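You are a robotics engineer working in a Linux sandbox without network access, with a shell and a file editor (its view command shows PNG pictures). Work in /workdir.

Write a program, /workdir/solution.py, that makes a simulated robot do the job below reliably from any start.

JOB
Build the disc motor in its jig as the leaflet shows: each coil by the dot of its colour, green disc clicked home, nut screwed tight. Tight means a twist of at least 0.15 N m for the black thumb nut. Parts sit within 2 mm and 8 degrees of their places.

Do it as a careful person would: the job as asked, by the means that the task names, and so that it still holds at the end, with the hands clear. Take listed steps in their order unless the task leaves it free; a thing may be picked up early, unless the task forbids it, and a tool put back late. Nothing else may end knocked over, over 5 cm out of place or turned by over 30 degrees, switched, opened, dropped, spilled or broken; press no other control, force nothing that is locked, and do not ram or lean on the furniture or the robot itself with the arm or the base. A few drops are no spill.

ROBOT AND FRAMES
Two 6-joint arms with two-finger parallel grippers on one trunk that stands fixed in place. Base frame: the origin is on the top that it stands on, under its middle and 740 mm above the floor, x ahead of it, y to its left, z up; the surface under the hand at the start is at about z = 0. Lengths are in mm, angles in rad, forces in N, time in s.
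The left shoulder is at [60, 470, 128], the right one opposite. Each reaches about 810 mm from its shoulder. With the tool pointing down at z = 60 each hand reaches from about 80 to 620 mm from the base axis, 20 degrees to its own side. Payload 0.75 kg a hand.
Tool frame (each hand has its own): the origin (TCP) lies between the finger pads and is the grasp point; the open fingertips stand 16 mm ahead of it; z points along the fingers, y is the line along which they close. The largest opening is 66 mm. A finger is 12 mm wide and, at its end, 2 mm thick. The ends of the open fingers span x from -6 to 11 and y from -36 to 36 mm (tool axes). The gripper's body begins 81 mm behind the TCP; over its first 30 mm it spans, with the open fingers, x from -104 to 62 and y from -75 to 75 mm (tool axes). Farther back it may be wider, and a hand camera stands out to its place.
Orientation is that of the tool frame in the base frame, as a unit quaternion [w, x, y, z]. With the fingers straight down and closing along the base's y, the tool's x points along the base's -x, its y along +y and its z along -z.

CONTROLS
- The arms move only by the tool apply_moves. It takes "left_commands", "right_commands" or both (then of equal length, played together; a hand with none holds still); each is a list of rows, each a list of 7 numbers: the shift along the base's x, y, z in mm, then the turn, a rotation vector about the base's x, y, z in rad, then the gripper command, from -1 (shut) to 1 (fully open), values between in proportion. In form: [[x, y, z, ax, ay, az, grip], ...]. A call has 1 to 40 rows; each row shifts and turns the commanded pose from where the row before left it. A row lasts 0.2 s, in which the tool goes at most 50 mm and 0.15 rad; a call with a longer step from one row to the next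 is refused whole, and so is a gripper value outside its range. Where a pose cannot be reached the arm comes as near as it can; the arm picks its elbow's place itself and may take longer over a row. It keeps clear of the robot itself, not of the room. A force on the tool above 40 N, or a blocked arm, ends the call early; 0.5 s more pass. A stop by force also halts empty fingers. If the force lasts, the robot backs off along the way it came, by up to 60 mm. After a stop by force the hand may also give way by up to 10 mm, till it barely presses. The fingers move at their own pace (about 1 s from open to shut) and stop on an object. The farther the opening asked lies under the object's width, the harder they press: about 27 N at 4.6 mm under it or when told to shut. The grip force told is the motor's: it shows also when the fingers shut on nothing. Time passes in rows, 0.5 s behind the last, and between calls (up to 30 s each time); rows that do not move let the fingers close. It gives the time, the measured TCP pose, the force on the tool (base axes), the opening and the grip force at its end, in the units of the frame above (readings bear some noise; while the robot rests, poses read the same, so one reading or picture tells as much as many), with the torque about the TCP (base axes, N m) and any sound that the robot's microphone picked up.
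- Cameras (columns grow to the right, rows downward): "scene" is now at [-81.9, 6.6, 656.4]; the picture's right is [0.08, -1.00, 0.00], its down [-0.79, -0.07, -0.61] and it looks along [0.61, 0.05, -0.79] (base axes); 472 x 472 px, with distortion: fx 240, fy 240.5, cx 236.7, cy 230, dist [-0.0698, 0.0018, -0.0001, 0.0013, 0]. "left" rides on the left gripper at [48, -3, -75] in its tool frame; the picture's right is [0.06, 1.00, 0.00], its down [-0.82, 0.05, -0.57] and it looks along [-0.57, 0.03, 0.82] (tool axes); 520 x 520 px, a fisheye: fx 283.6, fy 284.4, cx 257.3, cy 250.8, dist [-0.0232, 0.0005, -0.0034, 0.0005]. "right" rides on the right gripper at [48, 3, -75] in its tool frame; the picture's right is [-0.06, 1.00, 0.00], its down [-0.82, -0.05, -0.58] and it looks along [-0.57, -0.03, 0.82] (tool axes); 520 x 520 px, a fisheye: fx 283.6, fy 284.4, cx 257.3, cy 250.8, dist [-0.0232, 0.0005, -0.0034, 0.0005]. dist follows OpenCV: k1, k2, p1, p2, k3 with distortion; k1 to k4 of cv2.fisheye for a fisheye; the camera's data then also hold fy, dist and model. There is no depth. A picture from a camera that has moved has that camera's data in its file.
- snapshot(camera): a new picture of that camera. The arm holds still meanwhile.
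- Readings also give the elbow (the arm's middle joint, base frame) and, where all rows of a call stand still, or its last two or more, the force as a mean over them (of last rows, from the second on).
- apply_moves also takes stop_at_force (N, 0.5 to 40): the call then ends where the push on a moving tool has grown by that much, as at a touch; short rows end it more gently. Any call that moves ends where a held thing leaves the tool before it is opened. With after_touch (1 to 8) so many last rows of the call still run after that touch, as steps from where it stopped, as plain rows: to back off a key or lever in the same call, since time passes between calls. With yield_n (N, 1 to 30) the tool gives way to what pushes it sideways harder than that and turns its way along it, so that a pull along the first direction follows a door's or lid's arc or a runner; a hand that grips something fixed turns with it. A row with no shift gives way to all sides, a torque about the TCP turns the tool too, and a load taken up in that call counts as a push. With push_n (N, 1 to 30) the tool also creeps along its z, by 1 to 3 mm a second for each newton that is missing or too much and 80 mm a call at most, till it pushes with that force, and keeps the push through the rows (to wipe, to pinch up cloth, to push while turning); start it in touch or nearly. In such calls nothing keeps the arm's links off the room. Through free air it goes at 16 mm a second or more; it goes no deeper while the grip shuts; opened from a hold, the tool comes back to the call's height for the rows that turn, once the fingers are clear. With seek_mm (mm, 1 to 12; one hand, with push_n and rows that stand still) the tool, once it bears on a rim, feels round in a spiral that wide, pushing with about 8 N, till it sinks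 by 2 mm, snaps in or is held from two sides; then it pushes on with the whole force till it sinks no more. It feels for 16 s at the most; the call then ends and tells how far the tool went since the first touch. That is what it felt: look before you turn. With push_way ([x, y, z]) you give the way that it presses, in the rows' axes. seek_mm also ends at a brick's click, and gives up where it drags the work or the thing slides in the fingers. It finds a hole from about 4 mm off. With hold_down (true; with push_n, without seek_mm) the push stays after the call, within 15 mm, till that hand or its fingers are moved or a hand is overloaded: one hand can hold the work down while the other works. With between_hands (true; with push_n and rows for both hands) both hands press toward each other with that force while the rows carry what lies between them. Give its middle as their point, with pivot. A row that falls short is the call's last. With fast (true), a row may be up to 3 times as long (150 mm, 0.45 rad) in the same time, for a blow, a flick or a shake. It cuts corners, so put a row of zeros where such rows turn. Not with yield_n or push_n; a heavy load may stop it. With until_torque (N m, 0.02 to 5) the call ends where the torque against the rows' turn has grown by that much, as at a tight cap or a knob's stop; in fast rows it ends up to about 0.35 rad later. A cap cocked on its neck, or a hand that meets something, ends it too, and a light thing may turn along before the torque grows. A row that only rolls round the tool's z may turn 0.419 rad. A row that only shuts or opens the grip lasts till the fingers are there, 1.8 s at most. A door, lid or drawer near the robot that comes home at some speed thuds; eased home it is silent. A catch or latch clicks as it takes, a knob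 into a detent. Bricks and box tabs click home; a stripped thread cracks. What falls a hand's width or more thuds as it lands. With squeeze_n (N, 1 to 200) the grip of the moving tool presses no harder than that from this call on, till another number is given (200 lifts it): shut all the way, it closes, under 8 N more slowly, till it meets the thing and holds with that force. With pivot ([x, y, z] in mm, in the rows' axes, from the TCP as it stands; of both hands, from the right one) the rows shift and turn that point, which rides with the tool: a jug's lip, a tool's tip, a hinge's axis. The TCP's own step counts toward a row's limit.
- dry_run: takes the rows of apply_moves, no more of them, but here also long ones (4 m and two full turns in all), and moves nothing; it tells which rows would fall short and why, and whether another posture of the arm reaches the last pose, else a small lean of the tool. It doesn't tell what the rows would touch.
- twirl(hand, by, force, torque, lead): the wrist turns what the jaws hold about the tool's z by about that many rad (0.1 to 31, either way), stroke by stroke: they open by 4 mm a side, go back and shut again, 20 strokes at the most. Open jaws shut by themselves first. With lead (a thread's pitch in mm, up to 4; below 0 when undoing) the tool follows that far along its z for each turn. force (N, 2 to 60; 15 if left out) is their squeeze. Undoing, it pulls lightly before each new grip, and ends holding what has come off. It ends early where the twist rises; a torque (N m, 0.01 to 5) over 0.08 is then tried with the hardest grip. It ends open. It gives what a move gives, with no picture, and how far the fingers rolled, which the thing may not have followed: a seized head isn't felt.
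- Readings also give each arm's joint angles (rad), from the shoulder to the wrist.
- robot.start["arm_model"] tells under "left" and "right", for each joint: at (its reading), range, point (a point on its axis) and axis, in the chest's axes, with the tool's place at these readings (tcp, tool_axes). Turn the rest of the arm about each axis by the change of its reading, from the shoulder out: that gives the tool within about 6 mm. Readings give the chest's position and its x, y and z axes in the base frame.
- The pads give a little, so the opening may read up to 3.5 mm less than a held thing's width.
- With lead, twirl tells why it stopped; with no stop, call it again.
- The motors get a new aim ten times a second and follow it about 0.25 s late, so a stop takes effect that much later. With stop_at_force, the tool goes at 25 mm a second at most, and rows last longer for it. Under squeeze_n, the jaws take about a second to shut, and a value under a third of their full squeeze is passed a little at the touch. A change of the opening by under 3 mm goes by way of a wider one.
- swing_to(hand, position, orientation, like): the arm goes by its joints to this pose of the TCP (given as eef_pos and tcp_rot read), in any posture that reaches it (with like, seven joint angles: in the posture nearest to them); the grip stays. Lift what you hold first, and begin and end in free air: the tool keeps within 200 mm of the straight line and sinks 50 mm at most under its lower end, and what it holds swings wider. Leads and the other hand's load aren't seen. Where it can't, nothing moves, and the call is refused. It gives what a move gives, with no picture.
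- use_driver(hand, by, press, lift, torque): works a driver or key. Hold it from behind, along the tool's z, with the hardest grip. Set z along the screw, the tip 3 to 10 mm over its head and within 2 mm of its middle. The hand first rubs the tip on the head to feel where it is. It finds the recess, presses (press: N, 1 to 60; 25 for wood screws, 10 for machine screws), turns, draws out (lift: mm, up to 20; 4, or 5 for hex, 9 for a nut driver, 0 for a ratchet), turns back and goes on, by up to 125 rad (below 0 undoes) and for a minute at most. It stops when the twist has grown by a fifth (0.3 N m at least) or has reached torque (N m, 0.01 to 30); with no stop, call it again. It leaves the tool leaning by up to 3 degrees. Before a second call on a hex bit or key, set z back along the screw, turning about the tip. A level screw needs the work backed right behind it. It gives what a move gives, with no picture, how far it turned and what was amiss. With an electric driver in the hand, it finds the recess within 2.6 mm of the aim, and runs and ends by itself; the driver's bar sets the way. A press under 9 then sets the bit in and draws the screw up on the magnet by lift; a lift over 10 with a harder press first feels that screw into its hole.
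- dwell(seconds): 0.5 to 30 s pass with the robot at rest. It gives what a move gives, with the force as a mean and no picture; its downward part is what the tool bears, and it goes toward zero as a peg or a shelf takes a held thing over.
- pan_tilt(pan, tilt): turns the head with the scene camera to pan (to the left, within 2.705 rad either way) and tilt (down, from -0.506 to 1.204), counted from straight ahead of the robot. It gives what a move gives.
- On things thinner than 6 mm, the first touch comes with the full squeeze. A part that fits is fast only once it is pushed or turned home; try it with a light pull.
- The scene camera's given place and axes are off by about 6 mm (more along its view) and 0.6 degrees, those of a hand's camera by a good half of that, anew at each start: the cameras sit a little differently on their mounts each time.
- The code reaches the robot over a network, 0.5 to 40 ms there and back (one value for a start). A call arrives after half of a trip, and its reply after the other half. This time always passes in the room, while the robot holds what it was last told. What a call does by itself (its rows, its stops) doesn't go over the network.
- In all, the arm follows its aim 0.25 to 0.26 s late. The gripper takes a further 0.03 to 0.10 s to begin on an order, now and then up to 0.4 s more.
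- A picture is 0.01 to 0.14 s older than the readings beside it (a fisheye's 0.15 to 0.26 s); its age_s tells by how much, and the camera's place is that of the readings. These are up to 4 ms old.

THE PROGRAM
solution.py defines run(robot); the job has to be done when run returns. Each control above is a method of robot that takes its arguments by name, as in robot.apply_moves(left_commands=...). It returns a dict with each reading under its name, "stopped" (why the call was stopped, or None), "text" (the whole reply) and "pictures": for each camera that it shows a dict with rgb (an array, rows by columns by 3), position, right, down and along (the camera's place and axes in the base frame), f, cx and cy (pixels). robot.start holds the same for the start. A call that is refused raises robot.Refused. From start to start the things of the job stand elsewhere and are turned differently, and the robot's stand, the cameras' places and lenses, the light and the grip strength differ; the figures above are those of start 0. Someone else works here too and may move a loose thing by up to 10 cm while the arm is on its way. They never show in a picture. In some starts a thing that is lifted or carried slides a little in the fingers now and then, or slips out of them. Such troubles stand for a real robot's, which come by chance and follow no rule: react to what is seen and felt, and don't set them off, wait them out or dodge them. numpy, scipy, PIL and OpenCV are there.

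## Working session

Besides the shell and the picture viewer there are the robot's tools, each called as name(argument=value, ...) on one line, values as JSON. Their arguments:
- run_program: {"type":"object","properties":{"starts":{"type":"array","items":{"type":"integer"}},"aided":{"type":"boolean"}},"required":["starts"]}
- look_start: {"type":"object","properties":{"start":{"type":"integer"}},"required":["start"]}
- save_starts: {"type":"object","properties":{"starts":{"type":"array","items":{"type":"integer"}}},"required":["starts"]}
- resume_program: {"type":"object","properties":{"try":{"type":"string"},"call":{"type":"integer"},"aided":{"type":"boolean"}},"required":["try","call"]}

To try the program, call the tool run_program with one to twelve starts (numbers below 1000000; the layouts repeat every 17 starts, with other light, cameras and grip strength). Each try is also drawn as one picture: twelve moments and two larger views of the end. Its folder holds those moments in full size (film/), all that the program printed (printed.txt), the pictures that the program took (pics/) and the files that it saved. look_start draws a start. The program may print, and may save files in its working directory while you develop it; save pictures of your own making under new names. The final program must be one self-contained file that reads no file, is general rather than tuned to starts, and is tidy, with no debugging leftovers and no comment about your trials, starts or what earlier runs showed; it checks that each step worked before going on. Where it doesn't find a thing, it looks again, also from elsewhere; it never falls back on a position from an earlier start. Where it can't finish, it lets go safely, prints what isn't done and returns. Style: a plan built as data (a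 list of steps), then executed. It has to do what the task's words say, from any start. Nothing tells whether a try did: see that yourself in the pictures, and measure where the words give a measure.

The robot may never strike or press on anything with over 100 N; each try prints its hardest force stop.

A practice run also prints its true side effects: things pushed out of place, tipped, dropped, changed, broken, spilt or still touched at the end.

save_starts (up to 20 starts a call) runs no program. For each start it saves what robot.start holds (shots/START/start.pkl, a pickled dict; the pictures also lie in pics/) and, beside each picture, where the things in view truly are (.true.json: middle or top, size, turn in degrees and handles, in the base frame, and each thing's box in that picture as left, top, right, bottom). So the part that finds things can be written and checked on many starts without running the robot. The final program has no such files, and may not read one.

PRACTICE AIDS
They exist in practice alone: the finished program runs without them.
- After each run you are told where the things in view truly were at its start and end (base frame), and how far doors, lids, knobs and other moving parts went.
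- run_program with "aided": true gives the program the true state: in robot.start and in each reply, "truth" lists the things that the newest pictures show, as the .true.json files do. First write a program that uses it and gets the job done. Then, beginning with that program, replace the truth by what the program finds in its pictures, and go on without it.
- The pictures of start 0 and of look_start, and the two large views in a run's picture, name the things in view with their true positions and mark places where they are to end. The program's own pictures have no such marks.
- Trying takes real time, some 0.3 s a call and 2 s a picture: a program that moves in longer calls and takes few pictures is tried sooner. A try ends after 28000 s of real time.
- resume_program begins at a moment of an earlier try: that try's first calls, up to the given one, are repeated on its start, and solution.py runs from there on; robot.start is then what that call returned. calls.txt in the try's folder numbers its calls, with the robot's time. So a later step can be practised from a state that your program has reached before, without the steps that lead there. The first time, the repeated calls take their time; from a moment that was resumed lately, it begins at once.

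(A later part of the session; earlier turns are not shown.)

```bash
cd /workdir && ls && ls src dev runs && wc -l src/* && cat src/00_head.py src/10_view.py
```

```text
dev
pics
runs
shots
solution.py
src
start0
dev:
a1.py
a10.py
a2.py
a3.py
a4.py
a5.py
a6.py
a7.py
a8.py
a9.py
b1.py
b10.py
b11.py
b2.py
b3.py
b4.py
b5.py
b6.py
b7.py
b8.py
b9.py
base0.py
build.py
c1.py
cam.py
e1.py
e2.py
e3.py
e4.py
kin.py
layouts.py
lib.py
log.py
mont.py
sets.pkl
views0.pkl

runs:
002_start0
003_start0
004_start0
005_start0
006_start0
007_start3
007_start7
008_start0
009_start0
010_start8
011_start3
012_start3
013_start3
014_start20
015_start15
015_start37
015_start7

src:
00_head.py
10_view.py
20_kit.py
30_arm.py
40_find.py
50_motion.py
60_room.py
70_plan.py
80_work.py
  104 src/00_head.py
  235 src/10_view.py
   63 src/20_kit.py
  119 src/30_arm.py
   88 src/40_find.py
  148 src/50_motion.py
   67 src/60_room.py
  172 src/70_plan.py
  179 src/80_work.py
 1175 total
"""Builds the disc motor in its jig, in the order of the leaflet.

All work is done in the board's frame: the origin lies on the table under the shaft, x points to
the leaflet, y to the left and z up (mm, rad).  Each arm learns where its hand truly is by looking
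at the stator.  Parts are found by fitting their outlines to pictures, where they lie and again in
the fingers.  A part that leans, lies on its side or on its back, or is out of reach of the arm
that can mount it, is first set down where that arm can take it properly.
"""
from dataclasses import dataclass, field
from functools import cached_property

import cv2
import numpy as np
from scipy import ndimage
from scipy.spatial.transform import Rotation

DEG = np.pi / 180
UP = np.array([0.0, 0.0, 1.0])


class Setback(Exception):
    """An attempt went wrong; the step may be tried afresh."""


# ---------------------------------------------------------------- geometry

def rot_x(a):
    c, s = np.cos(a), np.sin(a)
    return np.array([[1, 0, 0], [0, c, -s], [0, s, c]])


def rot_y(a):
    c, s = np.cos(a), np.sin(a)
    return np.array([[c, 0, s], [0, 1, 0], [-s, 0, c]])


def rot_z(a):
    c, s = np.cos(a), np.sin(a)
    return np.array([[c, -s, 0], [s, c, 0], [0, 0, 1]])


def turn(vector):
    return cv2.Rodrigues(np.array(vector, float))[0]


def turn_vector(matrix):
    return Rotation.from_matrix(matrix).as_rotvec()


def norm(v):
    return np.linalg.norm(v, axis=-1)


def unit(v):
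    v = np.asarray(v, float)
    return v / (norm(v)[..., None] + 1e-12)


def heading(v):
    return np.arctan2(v[1], v[0])


def wrap(angle, period=2 * np.pi):
    return (angle + period / 2) % period - period / 2


class Pose:
    """A frame: its origin p and its axes, the columns of R."""

    def __init__(self, p=(0, 0, 0), R=np.eye(3)):
        self.p, self.R = np.array(p, float), R

    def __matmul__(self, other):
        return Pose(self.p + self.R @ other.p, self.R @ other.R)

    def inverse(self):
        return Pose(-self.p @ self.R, self.R.T)

    def outer(self, points):
        return np.asarray(points, float) @ self.R.T + self.p

    def inner(self, points):
        return (np.asarray(points, float) - self.p) @ self.R

    def shifted(self, shift):
        return Pose(self.p + shift, self.R)

    def raised(self, height):
        return self.shifted(height * UP)

    def nudged(self, step):
        """Shifted by step[:3] and turned by step[3:] about its own origin, in outer axes."""
        return Pose(self.p + step[:3], turn(step[3:]) @ self.R)

    def minus(self, other):
        return np.r_[self.p - other.p, turn_vector(self.R @ other.R.T)]

    @property
    def axis(self):
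        return self.R[:, 2]

    @property
    def tilt(self):
        return np.arccos(np.clip(self.R[2, 2], -1, 1))
# ---------------------------------------------------------------- pictures

def sample(image, pixels):
    """The image's values at sub-pixel places (an array of any shape that ends in 2)."""
    flat = np.asarray(pixels, np.float32).reshape(-1, 2)
    grid = np.zeros((len(flat) // 256 + 1, 256, 2), np.float32)
    grid.reshape(-1, 2)[:len(flat)] = flat
    values = cv2.remap(image, grid, None, cv2.INTER_LINEAR)
    values = values.reshape(-1, *image.shape[2:])[:len(flat)]
    return values.reshape(np.shape(pixels)[:-1] + image.shape[2:])


def opponent(rgb):
    """Log brightness, red against green, and yellow against blue."""
    r, g, b = np.moveaxis(np.log(np.asarray(rgb, np.float32) + 15), -1, 0)
    return np.stack([(r + g + b) / 3, r - g, (r + g) / 2 - b], -1)


def ground_grid(xs, ys, z):
    x, y = np.meshgrid(xs, ys, indexing="ij")
    return np.stack([x, y, np.full(x.shape, float(z))], -1)


class View:
    """A picture with its lens and the camera's pose."""

    def __init__(self, picture):
        self.rgb = np.asarray(picture["rgb"], np.float32)
        u, _, v = np.linalg.svd(np.array([picture[k] for k in ("right", "down", "along")]).T)
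        self.pose = Pose(picture["position"], u @ v)
        self.focal = np.array([picture["f"], picture.get("fy", picture["f"])])
        self.centre = np.array([picture["cx"], picture["cy"]])
        self.dist = np.array(picture.get("dist", np.zeros(5)), float)
        self.fisheye = picture.get("model") == "fisheye"
        self.open = np.zeros(self.rgb.shape[:2], np.float32)
        self.open[3:-3, 3:-3] = 1
        if self.fisheye:
            rows, cols = np.indices(self.open.shape)
            self.open[np.hypot(cols - self.centre[0], rows - self.centre[1]) > 1.02 * self.focal[0]] = 0

    def lens(self, points):
        """Pixels of points given in the camera's axes."""
        x, y, z = np.moveaxis(points, -1, 0)
        k = self.dist
        if self.fisheye:
            r = np.hypot(x, y) + 1e-9
            t = np.arctan2(r, z)
            s = t * t
            scale = t * (1 + s * (k[0] + s * (k[1] + s * (k[2] + s * k[3])))) / r
            flat = x * scale, y * scale
        else:
            z = np.maximum(z, 0.5 * np.hypot(x, y))
            x, y = x / z, y / z
            s = x * x + y * y
            scale = 1 + s * (k[0] + s * (k[1] + s * k[4]))
            flat = (x * scale + 2 * k[2] * x * y + k[3] * (s + 2 * x * x),
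                    y * scale + 2 * k[3] * x * y + k[2] * (s + 2 * y * y))
        return np.stack(flat, -1) * self.focal + self.centre

    def project(self, points):
        return self.lens(self.pose.inner(points))

    def shows(self, points):
        return sample(self.open, self.project(points)) > 0.99

    def colours(self, points):
        return sample(self.rgb, self.project(points))

    def across(self, points, tangents):
        """Pixels of edge points, and the unit normals of their edges in the picture."""
        pixels = self.project(points)
        along = unit(self.project(points + 0.05 * tangents) - pixels)
        return pixels, along[..., ::-1] * [1, -1]

    @cached_property
    def smooth(self):
        return cv2.GaussianBlur(self.rgb, (0, 0), 0.6)

    @cached_property
    def edge_field(self):
        """For each pixel the cosine and sine of twice its gradient's angle, scaled by the edge's clarity."""
        image = cv2.GaussianBlur(self.rgb, (0, 0), 1.0)
        x, y = (cv2.Sobel(image, -1, *order) / 8 for order in ((1, 0), (0, 1)))
        xx, yy, xy = (x * x).mean(-1), (y * y).mean(-1), (x * y).mean(-1)
        return np.dstack([xx - yy, 2 * xy]) / (xx + yy + (1.5 + 0.04 * image.mean(-1)) ** 2)[..., None]

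    def nearest_edges(self, pixels, normals, reach):
        """How far along each normal the likeliest edge lies (pixels), and how clear it is (0 to 1)."""
        steps = np.arange(-np.ceil(reach) - 1.5, np.ceil(reach) + 1.6, 0.5)
        profile = sample(self.smooth, pixels[:, None] + steps[:, None] * normals[:, None])
        change = profile[:, 3:] - profile[:, :-3]
        grey = change.mean(-1)
        strength = np.hypot(grey, 1.5 * norm(change - grey[..., None]))
        places = (steps[3:] + steps[:-3])[1:-1] / 2
        before, middle, after = strength[:, :-2], strength[:, 1:-1], strength[:, 2:]
        floor = 2 + 0.03 * profile.mean((1, 2))
        clear = middle ** 2 / (middle ** 2 + floor[:, None] ** 2)
        merit = (middle >= before) * (middle > after) * clear * middle ** 0.25 * np.exp(-0.5 * (places / reach) ** 2)
        best = np.arange(len(pixels)), merit.argmax(1)
        bend = np.minimum(before[best] + after[best] - 2 * middle[best], -1e-6)
        offset = places[best[1]] + np.clip(0.25 * (before[best] - after[best]) / bend, -0.25, 0.25)
        return offset, clear[best] * (merit[best] > 0)


# ---------------------------------------------------------------- outlines and their fitting

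def circle(radius, z, count, centre=(0, 0)):
    """Edge samples, one to a row: the point, then the tangent."""
    a = (np.arange(count) + 0.5) * 2 * np.pi / count
    c, s = np.cos(a), np.sin(a)
    return np.c_[centre[0] + radius * c, centre[1] + radius * s, np.full(count, z), -s, c, np.zeros(count)]


def line(start, end, count):
    start, end = np.array(start, float), np.array(end, float)
    share = (np.arange(count)[:, None] + 0.75) / (count + 0.5)
    return np.c_[start + share * (end - start), np.tile(unit(end - start), (count, 1))]


def rectangle(half_x, half_y, z, count):
    corners = [(half_x * i, half_y * j, z) for i, j in ((1, 1), (-1, 1), (-1, -1), (1, -1), (1, 1))]
    return np.vstack([line(a, b, count) for a, b in zip(corners, corners[1:])])


def rounded(half_x, half_y, radius, z):
    """A rectangle with round corners."""
    corners = circle(radius, z, 24)
    corners[:, :2] += np.sign(corners[:, :2]) * [half_x - radius, half_y - radius]
    sides = rectangle(half_x, half_y, z, 11)
    return np.vstack([corners, sides[(np.abs(sides[:, :2]) < [half_x - radius, half_y - radius]).any(1)]])


def behind_cylinders(points, eye, cylinders, grow=-0.15):
    """Which points are hidden from the eye by cylinders (radius, bottom, top) about the z axis."""
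    way = eye - points
    a = (way[:, :2] ** 2).sum(1) + 1e-9
    b = (points[:, :2] * way[:, :2]).sum(1)
    c = (points[:, :2] ** 2).sum(1)
    rise = np.where(np.abs(way[:, 2]) < 1e-6, 1e-6, way[:, 2])
    hidden = np.zeros(len(points), bool)
    for radius, bottom, top in cylinders:
        root = np.sqrt(np.maximum(b * b - a * (c - (radius + grow) ** 2), 0))
        t0, t1 = (bottom - grow - points[:, 2]) / rise, (top + grow - points[:, 2]) / rise
        enter = np.maximum(np.maximum((-b - root) / a, np.minimum(t0, t1)), 0)
        leave = np.minimum(np.minimum((-b + root) / a, np.maximum(t0, t1)), 1)
        hidden |= enter < leave
    return hidden


@dataclass
class Outline:
    """Edges of a thing, and the coaxial cylinders that hide them and add flanks of their own."""
    edges: np.ndarray
    cylinders: tuple = ()

    def seen_from(self, eye):
        rows = [self.edges]
        distance = np.hypot(eye[0], eye[1])
        for radius, bottom, top in self.cylinders:
            count = int((top - bottom) * distance / norm(eye) / 1.8)
            if count and distance > 1.05 * radius:
                for side in (1, -1):
                    foot = rot_z(heading(eye) + side * np.arccos(radius / distance))[:, 0] * radius
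                    rows.append(line(foot + bottom * UP, foot + top * UP, count))
        rows = np.vstack(rows)
        return rows[~behind_cylinders(rows[:, :3], eye, self.cylinders)]


def unhidden(view, points, blockers):
    """Which points the view shows past the fingers and the blockers, each (pose, cylinders)."""
    shown = view.shows(points)
    for pose, cylinders in blockers:
        shown &= ~behind_cylinders(pose.inner(points), pose.inner(view.pose.p), cylinders, 0.7)
    return shown


def visible_edges(outline, pose, view, blockers=()):
    rows = outline.seen_from(pose.inner(view.pose.p))
    points, tangents = pose.outer(rows[:, :3]), rows[:, 3:] @ pose.R.T
    shown = unhidden(view, points, blockers)
    return points[shown], tangents[shown]


def best_shift(outline, pose, view, shifts, blockers=()):
    """The best of these shifts of a pose, by how well the outline then lies along edges: (score, pose)."""
    points, tangents = visible_edges(outline, pose, view, blockers)
    if len(points) < 12:
        return 0.0, pose
    x, y = view.across(points, tangents)[1].T
    field = sample(view.edge_field, view.project(points + shifts[:, None]))
    scores = (field * np.c_[x * x - y * y, 2 * x * y]).sum(-1).mean(1)
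    return float(scores.max()), pose.shifted(shifts[scores.argmax()])


@dataclass
class Fit:
    pose: Pose
    support: float
    count: int
    information: np.ndarray


def stiffness(spread, axes=np.eye(3)):
    """The weight matrix of a pose known within `spread` (three shifts, three turns) along these axes."""
    both = np.kron(np.eye(2), axes)
    return both @ np.diag(np.array(spread, float) ** -2) @ both.T


def fit_outline(outline, guess, views, prior, reaches=(4, 3, 2, 1.2, 1.2), blockers=(), start=None):
    """Moves the outline onto the pictures' edges; `prior` ties it to the guess."""
    pose = start or guess
    fit = Fit(pose, 0.0, 0, np.zeros((6, 6)))
    for reach in reaches:
        slopes, offsets, clarity = [], [], []
        for view in views:
            points, tangents = visible_edges(outline, pose, view, blockers)
            pixels, normals = view.across(points, tangents)
            offset, clear = view.nearest_edges(pixels, normals, reach)
            moved = view.project(points + 0.01 * np.eye(3)[:, None]) - pixels
            slope = (moved * normals).sum(-1).T / 0.01
            slopes.append(np.c_[slope, np.cross(points - pose.p, slope)])
            offsets.append(offset)
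            clarity.append(clear)
        slopes, offsets, clarity = np.vstack(slopes), np.concatenate(offsets), np.concatenate(clarity)
        if len(offsets) < 12:
            return Fit(pose, 0.0, len(offsets), fit.information)
        step, drift = np.zeros(6), pose.minus(guess)
        for width in (reach, 0.6 * reach, 0.4 * reach, 0.3 * reach):
            weights = clarity / (1 + ((offsets - slopes @ step) / width) ** 2) ** 2 / (0.4 * reach) ** 2
            information = slopes.T @ (weights[:, None] * slopes)
            step = np.linalg.solve(information + prior, slopes.T @ (weights * offsets) - prior @ drift)
        pose = pose.nudged(step)
        support = np.mean(clarity * np.exp(-0.5 * ((offsets - slopes @ step) / 0.7) ** 2))
        fit = Fit(pose, float(support), len(offsets), information)
    return fit
```

```bash
cd /workdir && cat src/20_kit.py src/30_arm.py src/40_find.py
```

```text
# ---------------------------------------------------------------- the kit

BOARD_HALF = np.array([140.0, 275.0])
BOARD_TOP = 15.0
JIG_HALF = 74.0
PLATE_TOP = 25.0
SHAFT_TOP = 101.0
POST_TOP = 43.0
POST_RING = 40.0
DOT_RING = 59.2
POSTS = [(colour, (60 * i - 90) * DEG) for i, colour in enumerate(2 * ("red", "yellow", "blue"))]
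SHAFT = ((11.0, PLATE_TOP, 43.5), (7.9, 43.5, 52.5), (4.9, 52.5, 89.5), (2.8, 89.5, 100.0))


def on_ring(radius, angle, z):
    return np.array([radius * np.cos(angle), radius * np.sin(angle), z])


STATOR = Outline(np.vstack(
    [circle(5.2, PLATE_TOP + 0.2, 16, on_ring(DOT_RING, angle, 0)) for _, angle in POSTS]
    + [circle(2.6, PLATE_TOP + 0.2, 8, (x, y)) for x in (-57, 57) for y in (-57, 57)]
    + [circle(49.9, PLATE_TOP + 0.2, 60), circle(28.3, PLATE_TOP + 0.2, 30), rectangle(JIG_HALF, JIG_HALF, 23, 16)]),
    SHAFT)


@dataclass(eq=False)
class Kind:
    """A sort of part.  Its frame lies in the middle of its underside, with z along its axis."""
    name: str
    outline: Outline
    grip_width: float
    grip_levels: tuple
    keyed: bool = False

    @cached_property
    def radius(self):
        return max(radius for radius, _, _ in self.outline.cylinders)

    @cached_property
    def height(self):
        return self.outline.cylinders[-1][2]

    @cached_property
    def skin(self):
        return np.vstack([circle(radius, z, 8 + int(radius / 3))[:, :3]
                          for radius, *levels in self.outline.cylinders for z in levels])


def turned_outline(cylinders, *more):
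    rims = [circle(radius, z, int(8 * radius ** 0.6)) for radius, *levels in cylinders for z in levels]
    return Outline(np.vstack(rims + list(more)), cylinders)


COIL_OUTLINE = Outline(
    np.vstack([rounded(13, 12, 9, 18.3), rounded(13, 12, 9, 0.3), rectangle(12.2, 5.45, 19, 8), rectangle(4, 4, 19, 4),
               circle(3, 18.8, 10, (0, 8.7)), circle(3, 18.8, 10, (0, -8.7)), circle(10.9, 1.6, 30)]),
    ((12, 0, 1.5), (10.9, 1.5, 17), (12, 17, 18.7)))
COILS = {colour: Kind(f"{colour} coil", COIL_OUTLINE, 26, (0, 19), keyed=True) for colour in ("red", "yellow", "blue")}
DISC = Kind("green disc", turned_outline(((53, 0, 4), (15, 4, 13)), circle(8.2, 13, 24)), 30, (4, 13))
BEARING = Kind("bearing", turned_outline(((13, 0, 9),), circle(5.3, 9, 20)), 26, (0, 9))
ROTOR = Kind("rotor", turned_outline(((53, 0, 7), (22, 7, 34)), circle(5.3, 34, 20)), 44, (16, 34))
COLLAR = Kind("collar", turned_outline(((11, 0, 9),), circle(5.3, 9, 20)), 22, (0, 9))
NUT = Kind("nut", turned_outline(((13.3, 0, 13),)), 28, (0, 13))
# ---------------------------------------------------------------- an arm's build

UPPER_ARM = np.array([59.55, 0.0, 300.0])
FOREARM = 300.0
HAND = 199.75
JOINT_LOW = np.array([-2.9, -1.2, 0.62, -2.0, 0.3, -2.9])
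JOINT_HIGH = np.array([2.9, 1.15, 2.75, 2.0, 2.1, 2.9])
DOWN = np.diag([-1.0, 1.0, -1.0])
FULL_OPENING = 66.0
TIP = 16.0
PAD_X = 2.7
FINGER_EDGES = (((-13.56, 2, -31.7), (-1.7, 0, 15.85), 24), ((-1.7, 0, 15.85), (7.25, 0, 15.8), 10),
                ((8.2, 2, 15.8), (16.8, 16.5, -23.7), 20))


def chain(q):
    """Joint axes, points on them, and the tool's pose, seen from the shoulder."""
    axes, points = [], []
    pose = Pose()
    links = ((2, 0 * UP), (1, UPPER_ARM), (1, FOREARM * UP), (2, 0 * UP), (1, 0 * UP), (2, HAND * UP))
    for angle, (axis, link) in zip(q, links):
        axes.append(pose.R[:, axis])
        points.append(pose.p)
        R = pose.R @ (rot_z if axis == 2 else rot_y)(angle)
        pose = Pose(pose.p + R @ link, R)
    return np.array(axes), np.array(points), pose


def forward(q):
    return chain(q)[2]


def jacobian(q, point=(0, 0, 0)):
    """How a point that rides on the tool shifts and turns with the joints."""
    axes, points, tool = chain(q)
    return np.c_[np.cross(axes, tool.outer(point) - points), axes].T


def inverse(tool):
    """Joint angles for a tool pose; a pose out of reach leaves the elbow just beyond its range."""
    wrist = tool.p - HAND * tool.axis
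    upper, crook = norm(UPPER_ARM), np.arctan2(UPPER_ARM[0], UPPER_ARM[2])
    bend = np.arccos(np.clip((wrist @ wrist - upper ** 2 - FOREARM ** 2) / (2 * upper * FOREARM), -1, 1))
    bend = max(bend, JOINT_LOW[2] - crook - 1e-6)
    lean = np.arctan2(norm(wrist[:2]), wrist[2]) - np.arctan2(FOREARM * np.sin(bend), upper + FOREARM * np.cos(bend))
    rest = (rot_z(heading(wrist)) @ rot_y(lean + bend)).T @ tool.R
    return np.array([heading(wrist), lean - crook, bend + crook, np.arctan2(rest[1, 2], rest[0, 2]),
                     np.arccos(np.clip(rest[2, 2], -1, 1)), np.arctan2(rest[2, 1], -rest[2, 0])])


def in_range(q):
    return bool(np.all((q > JOINT_LOW) & (q < JOINT_HIGH)))


def weight_torques(q):
    """What the arm's own weight asks of each joint, in N m."""
    axes, points, tool = chain(q)
    masses = ((1, 0.8, 0.7 * points[2]), (2, 0.75, 0.4 * points[2] + 0.6 * points[3]),
              (5, 0.8, tool.outer([-10, 0, -110])))
    return sum((np.arange(6) <= last) * (axes * np.cross(centre - points, -0.00981 * mass * UP)).sum(1)
               for last, mass, centre in masses)


def finger_section(z):
    """A finger's span along the tool's x, and its thickness, at this place along the tool's z."""
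    back = TIP - z
    return -1.9 - min(0.25 * back, 19), 7.3 + min(0.24 * back, 19), 2.2 + min(0.36 * back, 24)


def finger_points(opening, levels):
    """Points on both fingers' skin, as an array by finger."""
    one = np.array([(x, opening / 2 + y, z) for z in levels for low, high, thick in [finger_section(z)]
                    for x in (low, (low + high) / 2, high) for y in (0, thick)])
    return np.array([one, one * [1, -1, 1]])


def finger_outline(opening):
    shift = np.array([0, opening / 2, 0])
    return Outline(np.vstack([line((a + shift) * [1, side, 1], (b + shift) * [1, side, 1], count)
                              for side in (1, -1) for a, b, count in FINGER_EDGES]))


class Calibration:
    """Where the tool truly is for given joint readings, learnt from sightings of the stator.

    The unknowns: the shoulder's place, each joint's zero, its give under the arm's weight, and the
    tool's seat on the wrist.
    """
    SPREAD = np.array([12, 12, 1.5, 0.04, 0.004, 0.004, 0.04, 0.04, 0.04, 1e-4, 0.001, 0.002, 0.015, 0.015, 0.03,
                       0.8, 0.8, 0.8, 0.008, 0.008, 0.008])
    SCATTER = np.diag([0.5, 0.5, 0.7, 0.002, 0.002, 0.002]) ** 2

    def __init__(self, shoulder):
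        self.shoulder = shoulder
        self.values = np.zeros(len(self.SPREAD))
        self.sightings = []

    def tool(self, q, values=None):
        v = self.values if values is None else values
        return self.shoulder.shifted(v[:3]) @ forward(q + v[3:9] + v[9:15] * weight_torques(q)) @ Pose().nudged(v[15:])

    def joints(self, tool, exact=True):
        v = self.values
        q = inverse(self.shoulder.shifted(v[:3]).inverse() @ tool @ Pose().nudged(v[15:]).inverse()) - v[3:9]
        return q - v[9:15] * weight_torques(q) if exact else q

    def learn(self, q, tool, covariance):
        expected = self.tool(q)
        slopes = np.array([self.tool(q, self.values + 0.01 * step).minus(expected) / 0.01
                           for step in np.diag(self.SPREAD)]).T
        misfit = tool.minus(expected) + slopes @ (self.values / self.SPREAD)
        self.sightings.append((slopes, misfit, np.linalg.inv(covariance + self.SCATTER)))
        trust = np.ones(len(self.sightings))
        for _ in range(3):
            rows = [(s, m, t * w) for t, (s, m, w) in zip(trust, self.sightings)]
            scaled = np.linalg.solve(np.eye(len(self.SPREAD)) + sum(s.T @ w @ s for s, _, w in rows),
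                                     sum(s.T @ w @ m for s, m, w in rows))
            trust = [1 / (1 + (m - s @ scaled) @ w @ (m - s @ scaled) / 25) for s, m, w in self.sightings]
        self.values = scaled * self.SPREAD
# ---------------------------------------------------------------- finding the stator and the fingers

def stator_template(step, yaw):
    """The stator in its jig as seen from above."""
    span = np.arange(-84, 84.1, step)
    points = ground_grid(span, span, 0) @ rot_z(yaw)
    square, radius = np.abs(points).max(-1), norm(points)
    rgb = np.empty(points.shape)
    rgb[:] = (95, 100, 110)
    rgb[square < JIG_HALF] = (235, 235, 230)
    rgb[square < 67] = (175, 170, 165)
    rgb[(radius > 28) & (radius < 50)] = (105, 95, 85)
    paints = {"red": (215, 55, 55), "yellow": (240, 205, 60), "blue": (60, 100, 205)}
    for colour, angle in POSTS:
        rgb[norm(points - on_ring(DOT_RING, angle, 0)) < 5.2] = paints[colour]
    return rgb


def match_stator(view, centre, reach, step, yaws):
    """The stator's rough pose in the view's frame, and how well it matches (up to 1)."""
    def features(rgb):
        return cv2.GaussianBlur(opponent(rgb) * np.float32([1, 1.5, 1.5]), (0, 0), 0.8)

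    span = step * np.arange(-round(reach / step), round(reach / step) + 1)
    wide = np.arange(span[0] - 84, span[-1] + 84.1, step)
    points = ground_grid(centre[0] + wide, centre[1] + wide, PLATE_TOP)
    image = features(np.where(view.shows(points)[..., None], view.colours(points), 140))
    found = []
    for yaw in yaws:
        scores = cv2.matchTemplate(image, features(stator_template(step, yaw)), cv2.TM_CCOEFF_NORMED)
        i, j = np.unravel_index(scores.argmax(), scores.shape)
        found.append((Pose((centre[0] + span[i], centre[1] + span[j], 0), rot_z(yaw)), scores[i, j]))
    return max(found, key=lambda match: match[1])


def find_fingers(views, opening):
    """The fingers' true pose in the nominal tool frame, from views whose pose is the nominal mount."""
    outline = finger_outline(opening)
    shifts = np.stack(np.meshgrid(*3 * [np.arange(-9, 9.1, 0.9)]), -1).reshape(-1, 1, 3)
    pixels, normals = views[0].across(outline.edges[::2, :3] + shifts, outline.edges[::2, 3:])
    score = 0
    for view in views:
        image = opponent(view.smooth)
        contrast = norm(sample(image, pixels + 1.8 * normals) - sample(image, pixels - 1.8 * normals))
        score += np.minimum(contrast, 0.4).mean(1)
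    return fit_outline(outline, Pose(shifts[score.argmax(), 0]), views, stiffness(3 * [5] + 3 * [0.003]))


def mask_gripper(view, mount, opening):
    """Marks the part of a hand camera's picture that the gripper fills."""
    for finger in finger_points(opening, np.linspace(TIP, -74, 19)):
        pixels = view.lens(mount.inner(finger)).reshape(-1, 6, 2)
        for near, far in zip(pixels, pixels[1:]):
            hull = cv2.convexHull(np.round(np.vstack([near, far])).astype(np.int32))
            cv2.fillConvexPoly(view.open, hull, 0)
            cv2.polylines(view.open, [hull], True, 0, 4)
    view.open[int(view.centre[1] + 0.65 * view.focal[1]):] = 0


# ---------------------------------------------------------------- finding parts

def shift_grid(first, second, reach, step):
    span = np.arange(-reach, reach + step / 2, step)
    return (span[:, None, None] * first + span[:, None] * second).reshape(-1, 3)


def refit(kind, pose, view, blockers):
    """Fits a part that lies within a few millimetres of this pose."""
    _, start = best_shift(kind.outline, pose, view, shift_grid(*np.eye(3)[:2], 7, 0.7), blockers)
    level = norm(pose.axis[:2]) < 3 * DEG
    prior = stiffness([5, 5, 1.0] + 2 * [0.01 if level else 0.05] + [0.05 if kind.keyed or not level else 1e-3])
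    return fit_outline(kind.outline, start, [view], prior, blockers=blockers)


def refit_held(kind, tool, hold, view):
    """Fits a part that may have slid or swung between the fingers."""
    middle = Pose(np.mean(kind.grip_levels) * UP)
    centred = tool @ Pose((hold @ middle).p * [1, 0, 1], hold.R)
    shifts = shift_grid(tool.R[:, 0], tool.axis, 7, 0.7)
    blockers = [(Pose(), SHAFT)]
    guesses = [best_shift(kind.outline, centred.nudged(np.r_[0, 0, 0, swing * tool.R[:, 1]]) @ middle.inverse(),
                          view, shifts, blockers) for swing in np.arange(-30, 31, 5) * DEG]
    prior = stiffness([3, 1, 1, 0.005, 0.01, 0.04], tool.R)
    if not kind.keyed:
        prior[3:, 3:] += 1e6 * np.outer(centred.axis, centred.axis)
    starts = centred @ middle.inverse(), max(guesses, key=lambda guess: guess[0])[1]
    return max((fit_outline(kind.outline, starts[0], [view], prior, (5, 4, 3, 2, 1.5, 1.5), blockers, start) for start in starts),
               key=lambda fit: fit.support)
```

```bash
cd /workdir && cat src/50_motion.py src/60_room.py src/70_plan.py
```

```text
# ---------------------------------------------------------------- moving an arm

SIDES = {"left": 1, "right": -1}
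SHOULDER = np.array([60.0, 470.0, 128.0])
MOUNTS = {"left": Pose((48, -3, -74.7), turn(np.array([-28.09, -26.44, 83.63]) * DEG)),
          "right": Pose((48, 3, -74.7), turn(np.array([-26.89, -28.52, 90.22]) * DEG))}
FINGERTIPS = Pose((PAD_X, 0, TIP))


class Arm:
    """One arm with its hand camera.

    Friction makes each joint trail its aim by about PLAY, so the aim is kept that far ahead in
    the way the joint is going.  A joint that is set moving stops within about SLIP of its goal.
    """
    PLAY = np.array([5, 13, 8.5, 2.3, 2.3, 5]) / 1000
    SLIP = np.array([1.5, 3, 4, 0, 0, 0]) / 1000
    STIFFNESS = np.array([100, 230, 250, 70, 100, 30]) * 1000.0
    SAG = np.array([0, 1.5, 3.3, 0, 0, 0]) / 1000

    def __init__(self, robot, side, base):
        self.robot, self.side, self.sign = robot, side, SIDES[side]
        self.shoulder = SHOULDER * [1, self.sign, 1]
        self.calibration = Calibration(base @ Pose(self.shoulder))
        self.mount = MOUNTS[side]
        self.read(robot.start)
        self.aim, self.grip = self.q, FULL_OPENING

    def read(self, reply):
        """Takes in a reply; the joint angles and the tool's pose refine each other."""
        q = np.delete(reply[self.side + "_joint angles"], 2) * [-self.sign, 1, 1, -self.sign, 1, -self.sign]
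        told = Pose(reply[self.side + "_eef_pos"] - self.shoulder,
                    Rotation.from_quat(np.roll(reply[self.side + "_tcp_rot"], -1)).as_matrix())
        weights = np.array(3 * [0.006] + 3 * [0.6])
        slopes = jacobian(q) * weights[:, None]
        self.q = q + np.linalg.solve(slopes.T @ slopes + np.eye(6), slopes.T @ (weights * told.minus(forward(q))))
        self.opening = reply[self.side + "_opening"]
        self.reply = reply

    @property
    def tool(self):
        return self.calibration.tool(self.q)

    @property
    def root(self):
        return self.calibration.shoulder.p

    def joints(self, tool):
        return self.calibration.joints(tool)

    def picture(self):
        view = View(self.robot.snapshot(camera=self.side)["pictures"][self.side])
        view.pose = self.tool @ self.mount
        mask_gripper(view, self.mount, self.opening)
        return view

    def send(self, aims, **options):
        """Plays one row for each of these joint aims; tells whether they all ran."""
        poses = [forward(aim - self.SAG * weight_torques(aim)) for aim in [self.aim, *aims]]
        rows = [[*map(float, b.minus(a)), 2 * self.grip / FULL_OPENING - 1] for a, b in zip(poses, poses[1:])]
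        for first in range(0, len(rows), 40):
            self.read(self.robot.apply_moves(**{self.side + "_commands": rows[first:first + 40]}, **options))
            if self.reply["stopped"] or "push_n" in options:
                self.aim = self.q
                return False
        self.aim = aims[-1]
        return True

    def rest(self, rows=2):
        self.send(rows * [self.aim])

    def set_grip(self, opening, **options):
        self.grip = float(np.clip(opening, 0, FULL_OPENING))
        self.send(2 * [self.aim], **options)

    def follow(self, waypoints, pace=30, rest=0, free=True):
        """Leads the joints through the waypoints, at up to `pace` mm a row.

        In free air, where the arm comes to rest also tells where its aim truly lies.
        """
        aims, q, lead, run = [], self.q, self.aim - self.q, np.zeros(6)
        for goal in waypoints:
            step = goal - q
            rows = norm((jacobian(q + step / 2) @ step).reshape(2, 3)) / [pace, 0.1]
            way = np.sign(step) * (np.abs(step) > 0.12 * self.PLAY)
            lead = np.where(way, way * np.maximum(way * lead, self.PLAY), lead)
            run = np.where(run * lead > 0, run, 0) + step
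            aims += list(np.linspace(q, goal, int(rows.max()) + 2)[1:] + lead)
            q = goal
        if not self.send(self.within_row_limits(aims) + rest * aims[-1:]):
            raise Setback(f"the {self.side} arm was stopped on its way")
        if free:
            lag = self.aim - self.q
            lag += 0.6 * (np.abs(run) > 0.025) * (np.sign(run) * self.PLAY - lag)
            self.aim = self.q + np.clip(lag, -self.PLAY - 0.008, self.PLAY + 0.008)

    def within_row_limits(self, aims):
        done, pending = [self.aim], aims[::-1]
        while pending:
            step = forward(pending[-1]).minus(forward(done[-1]))
            if norm(step[:3]) < 49 and norm(step[3:]) < 0.148:
                done.append(pending.pop())
            else:
                pending.append((done[-1] + pending[-1]) / 2)
        return done[1:]

    def straight(self, tool, **options):
        """Moves the tool along a straight line."""
        start = self.tool
        step = tool.minus(start)
        shares = np.linspace(0, 1, int(norm(step[:3]) / 15) + 2)[1:]
        path = [self.joints(start.nudged(share * step)) for share in shares]
        self.follow(np.clip(path, JOINT_LOW, JOINT_HIGH), **options)

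    def slopes(self, hold):
        """How `hold`, a frame on the tool, moves with the joints."""
        return np.kron(np.eye(2), self.tool.R @ forward(self.q).R.T) @ jacobian(self.q, hold.p)

    def correction(self, hold, goal, tolerance):
        """The joint step that best brings `hold` to the goal.

        The large joints stay where friction holds them unless moving them gains more than their slip costs.
        """
        error = goal.minus(self.tool @ hold) / tolerance
        slopes = self.slopes(hold) / np.c_[tolerance]
        choices = []
        for large in np.ndindex(2, 2, 2):
            used = slopes * [*large, 1, 1, 1]
            step = np.linalg.lstsq(used, error, rcond=None)[0]
            choices.append((np.sum((error - used @ step) ** 2) + np.sum((used * self.SLIP) ** 2), step))
        return min(choices, key=lambda choice: choice[0])[1]

    def settle(self, hold, goal, tolerance, rounds=8):
        """Corrects in free air till `hold` is near enough to the goal; each round asks a little less."""
        for count in range(rounds):
            if np.all(np.abs(goal.minus(self.tool @ hold)) < tolerance * (1 + 0.15 * count)):
                return
            self.follow([self.q + 0.8 * self.correction(hold, goal, tolerance)], pace=8)

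    def sink(self, hold, depth):
        """Lowers `hold` from the shoulder, so that it pushes straight down on whatever it meets."""
        step = np.linalg.lstsq(self.slopes(hold)[:3] * [0, 1, 0, 1, 1, 0], -depth * UP, rcond=None)[0]
        self.follow([self.q + step], pace=3, free=False)

    def press(self, hold, force):
        """Bears down with about this force (N) on what `hold` rests on; no force leaves the arm slack."""
        aim = self.q - force * self.slopes(hold)[2] / self.STIFFNESS
        self.send(self.within_row_limits(list(np.linspace(self.aim, aim, 4)[1:])))
# ---------------------------------------------------------------- what stands where

LEAFLET_FOOT = 166.0
LEAFLET_NORMAL = unit((-2.1, 0, 1))
GRIPPER_BODY = np.array([(x, y, z) for z in (-81, -125) for x in (-40, 10, 62) for y in (-75, -25, 25, 75)]
                        + [(x, y, z) for z in (-95, -165) for x in (-110, -75) for y in (-35, 0, 35)]
                        + [(x, y, -200) for x in (-35, 35) for y in (-35, 35)], float)


def leaning(direction, lean):
    """Tool axes: the camera looks toward `direction`, and the fingers point that way by `lean`."""
    return rot_z(direction) @ rot_y(-lean) @ DOWN


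def gripper_skin(opening):
    levels = TIP - np.array([0, 4, 9, 15, 22, 30, 40, 52, 66, 82])
    return np.vstack([finger_points(opening, levels).reshape(-1, 3), GRIPPER_BODY])


@dataclass(eq=False)
class Part:
    kind: Kind
    pose: Pose
    mounted: bool = False

    @property
    def middle(self):
        return self.pose.outer(self.kind.height / 2 * UP)

    def columns(self):
        """Upright cylinders (x, y, radius, top) that enclose it."""
        slant = norm(self.pose.axis[:2])
        for radius, bottom, top in self.kind.outline.cylinders:
            x, y, z = self.pose.outer((bottom + top) / 2 * UP)
            half = (top - bottom) / 2
            yield x, y, np.hypot(radius, slant * half), z + radius * slant + half * abs(self.pose.axis[2])


def gap(aside, above):
    """The signed distance from a column, given those from its flank and from its top."""
    return np.hypot(np.maximum(aside, 0), np.maximum(above, 0)) + np.minimum(np.maximum(aside, above), 0)


def outside_box(points, half):
    return (np.abs(points[..., :2]) - half).max(-1)


def floor_height(points):
    points = np.asarray(points)
    return np.select([outside_box(points, JIG_HALF) < 0, outside_box(points, BOARD_HALF) < 0], [PLATE_TOP, BOARD_TOP])


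class Obstacles:
    """The fixed things and the given parts."""

    def __init__(self, parts):
        columns = [(0, 0, radius, top + 1) for radius, _, top in SHAFT]
        columns += [(*on_ring(POST_RING, angle, 5), POST_TOP) for _, angle in POSTS]
        self.columns = np.array(columns + [column for part in parts for column in part.columns()])

    def distance(self, points):
        z = points[:, 2]
        aside = norm(points[:, None, :2] - self.columns[:, :2]) - self.columns[:, 2]
        return np.min([gap(aside, z[:, None] - self.columns[:, 3]).min(1), z,
                       gap(outside_box(points, BOARD_HALF), z - BOARD_TOP),
                       gap(outside_box(points, JIG_HALF), z - PLATE_TOP),
                       (points - (LEAFLET_FOOT, 0, 0)) @ LEAFLET_NORMAL], 0)
# ---------------------------------------------------------------- choosing grasps

PEGS = np.array([(x, y) for x in (-70, 0, 70) for y in (120, 180, 245)] + [(-72, -165), (72, -165)], float)
LEANS = np.array([0, 12, 24, 34, -12, -24, -34]) * DEG
TURNING_LEANS = np.array([54, 48, 42, -42]) * DEG
REGRASP_COST = 5.0
TIP_HALF = 4.6


@dataclass
class Goal:
    """Where a part is to be let go: its pose, the turns about the upright that are as good, and the way in."""
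    pose: Pose
    spins: np.ndarray
    approach: float
    final: bool = False
    square: bool = False


@dataclass
class Move:
    """One carry: the arm, the part's pose in the tool frame, the fingers' opening before, and the target."""
    cost: float
    arm: Arm = None
    hold: Pose = None
    opening: float = 0.0
    target: Pose = None
    final: bool = False


def evenly(count):
    return np.arange(count) * 2 * np.pi / count


def cheapest(moves):
    return min(moves, key=lambda move: move.cost, default=Move(np.inf))


def grasp(kind, pose, axes, ground):
    """The tool's pose with these axes, its fingers as deep round the part as the ground allows."""
    low, high = kind.grip_levels
    middle = pose.outer((low + high) / 2 * UP)
    across, along = ground.axis @ axes[:, 0], -ground.axis @ axes[:, 2]
    depth = min((ground.inner(middle)[2] - TIP_HALF * abs(across)) / along, (high - low) / 2 + 0.5)
    return Pose(middle + depth * axes[:, 2], axes) @ Pose((0 if kind is NUT else -PAD_X, 0, -TIP))


class Planner:
    """Finds the cheapest next carry on a part's way to its goal."""

    def __init__(self, arms, parts, part):
        self.arms, self.kind = arms, part.kind
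        self.obstacles = Obstacles(other for other in parts if other is not part)
        self.skins = {gap: gripper_skin(self.kind.grip_width + 2 * gap) for gap in (7, 4.5, 2.5)}
        self.wanted = np.minimum(2.5 + 0.15 * (TIP - self.skins[7][:, 2]), 14)

    def strain(self, arm, tool, rise):
        """The cost of the arm's postures at this pose and that far above it."""
        cost = 0.0
        for pose in (tool.raised(rise), tool):
            q = arm.calibration.joints(pose, exact=False)
            margin = np.minimum(q - JOINT_LOW, JOINT_HIGH - q)
            if margin.min() < 0.03:
                return np.inf
            cost += np.sum(np.maximum(1 - margin / [0.2, 0.2, 0.6, 0.5, 0.3, 0.5], 0) ** 2 * [1, 1, 3, 1, 1, 1])
        return cost + 0.05 * q[5] ** 2 + 0.2 * q[3] ** 2

    def crowding(self, tool, gap):
        """The cost of the gripper's nearness to other things; the ground under the fingertips is no such thing."""
        points = tool.outer(self.skins[gap])
        points[:, 2] += 1.5
        room = self.obstacles.distance(points)
        wanted = np.minimum(self.wanted, points[:, 2] - points[:, 2].min() + 1.0)
        return 8 * np.maximum(1 - room / wanted, 0).max() ** 2 if room.min() > 0 else np.inf

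    def grasps(self, pose):
        """Tool poses that take the part as it lies, each with a key that tells how it is then held."""
        kind = self.kind
        if pose.tilt < 25 * DEG:
            ground = pose @ Pose(kind.grip_levels[0] * UP)
            for direction in evenly(4 if kind.keyed else 24):
                for lean in LEANS:
                    yield (direction * kind.keyed, lean), grasp(kind, pose, pose.R @ leaning(direction, lean), ground)
            return
        ground = Pose(floor_height(pose.outer(kind.skin)).min() * UP)
        if pose.tilt > 155 * DEG:
            directions = heading(pose.R[:, 0]) + evenly(4 if kind.keyed else 24)
        else:
            directions = heading(pose.axis) + evenly(2)
        for direction in directions:
            for lean in np.r_[LEANS, TURNING_LEANS]:
                key = direction * (kind.keyed or len(directions) == 2), lean
                yield key, grasp(kind, pose, leaning(direction, lean), ground)

    def picks(self, pose):
        """For each way of holding the part, the cheapest way to take it so."""
        best = {}
        for key, tool in self.grasps(pose):
            crowding, gap = min((self.crowding(tool, gap) + 0.1 * (7 - gap) ** 2, gap) for gap in self.skins)
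            for arm in self.arms if crowding < np.inf else ():
                cost = crowding + 0.6 * self.strain(arm, tool, 35) + 2 * key[1] ** 2
                if cost < best.get((arm, key), Move(np.inf)).cost:
                    best[arm, key] = Move(cost, arm, tool.inverse() @ pose, self.kind.grip_width + 2 * gap)
        return sorted(best.values(), key=lambda move: move.cost)

    def carries(self, picks, goal, sequel=lambda target: 0.0, limit=np.inf):
        """The cheapest carry to the goal; `sequel` tells what it costs to go on from a target."""
        best = Move(limit)
        for pick in picks:
            slant = np.pi - pick.hold.tilt
            askew = abs(wrap(heading(pick.hold.R[1]), np.pi / 2)) * self.kind.keyed
            if goal.final and (slant > (3 if goal.square else 38) * DEG or askew > 12 * DEG):
                continue
            for spin in goal.spins:
                target = Pose(goal.pose.p, rot_z(spin) @ goal.pose.R)
                tool = target @ pick.hold.inverse()
                cost = pick.cost + 3 * goal.final * slant ** 2
                for more in (lambda: self.strain(pick.arm, tool, goal.approach), lambda: self.crowding(tool, 2.5),
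                             lambda: sequel(target)):
                    cost += more() if cost < best.cost else 0
                if cost < best.cost:
                    best = Move(cost, pick.arm, pick.hold, pick.opening, target, goal.final)
        return best if best.arm else Move(np.inf)

    def free_spots(self, near, count=3):
        """Level places with room for the part, well within both arms' reach."""
        spots = ground_grid(np.arange(-220, 121, 10), np.arange(-250, 251, 10), 0).reshape(-1, 3)
        spots[:, 2] = floor_height(spots)
        columns = self.obstacles.columns
        room = np.min([(norm(spots[:, None, :2] - columns[:, :2]) - columns[:, 2]).min(1),
                       norm(spots[:, None, :2] - PEGS).min(1) - 8, outside_box(spots, JIG_HALF),
                       np.abs(outside_box(spots, BOARD_HALF))], 0) - self.kind.radius
        cost = np.where(room > 8, (np.maximum(30 - room, 0) / 12) ** 2, np.inf) + norm(spots - near) / 250
        cost += sum((np.maximum(norm((spots - arm.root)[:, :2]) - 470, 0) / 70) ** 2 for arm in self.arms)
        cost[spots[:, 0] < self.arms[0].root[0] + 90] = np.inf
        while count and cost.min() < np.inf:
            spot = spots[cost.argmin()]
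            cost[norm(spots - spot) < 60] = np.inf
            count -= 1
            yield spot

    def by_way_of_upright(self, picks, spot, goal, limit):
        known = {}

        def sequel(target):
            key = round(heading(target.R[:, 0]) / DEG) % 180 * self.kind.keyed
            if key not in known:
                known[key] = REGRASP_COST + self.carries(self.picks(target), goal).cost
            return known[key]

        return self.carries(picks, Goal(Pose(spot), evenly(24), 25), sequel, limit)

    def by_way_of_flank(self, pick, spot, limit):
        def sequel(target):
            return 2 * REGRASP_COST + self.carries(self.picks(target), Goal(Pose(spot), evenly(8), 25)).cost

        axes = rot_y(np.pi / 2) @ rot_z(np.pi / 2 - heading(pick.hold.R[1]))
        return self.carries([pick], Goal(Pose(spot + self.kind.radius * UP, axes), evenly(12), 25), sequel, limit)

    def next_move(self, picks, near, goal):
        """Straight to the goal if that is easy enough; else to a place where the part can be taken anew."""
        best = self.carries(picks, goal)
        for spot in self.free_spots(near):
            if best.cost > REGRASP_COST + 1:
                best = cheapest([best, self.by_way_of_upright(picks, spot, goal, best.cost)])
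        for spot in self.free_spots(near, 2):
            for pick in picks:
                if best.cost > 3 * REGRASP_COST:
                    best = cheapest([best, self.by_way_of_flank(pick, spot, best.cost)])
        if best.arm is None:
            raise Setback(f"there is no way to handle the {self.kind.name} as it lies")
        return best
```

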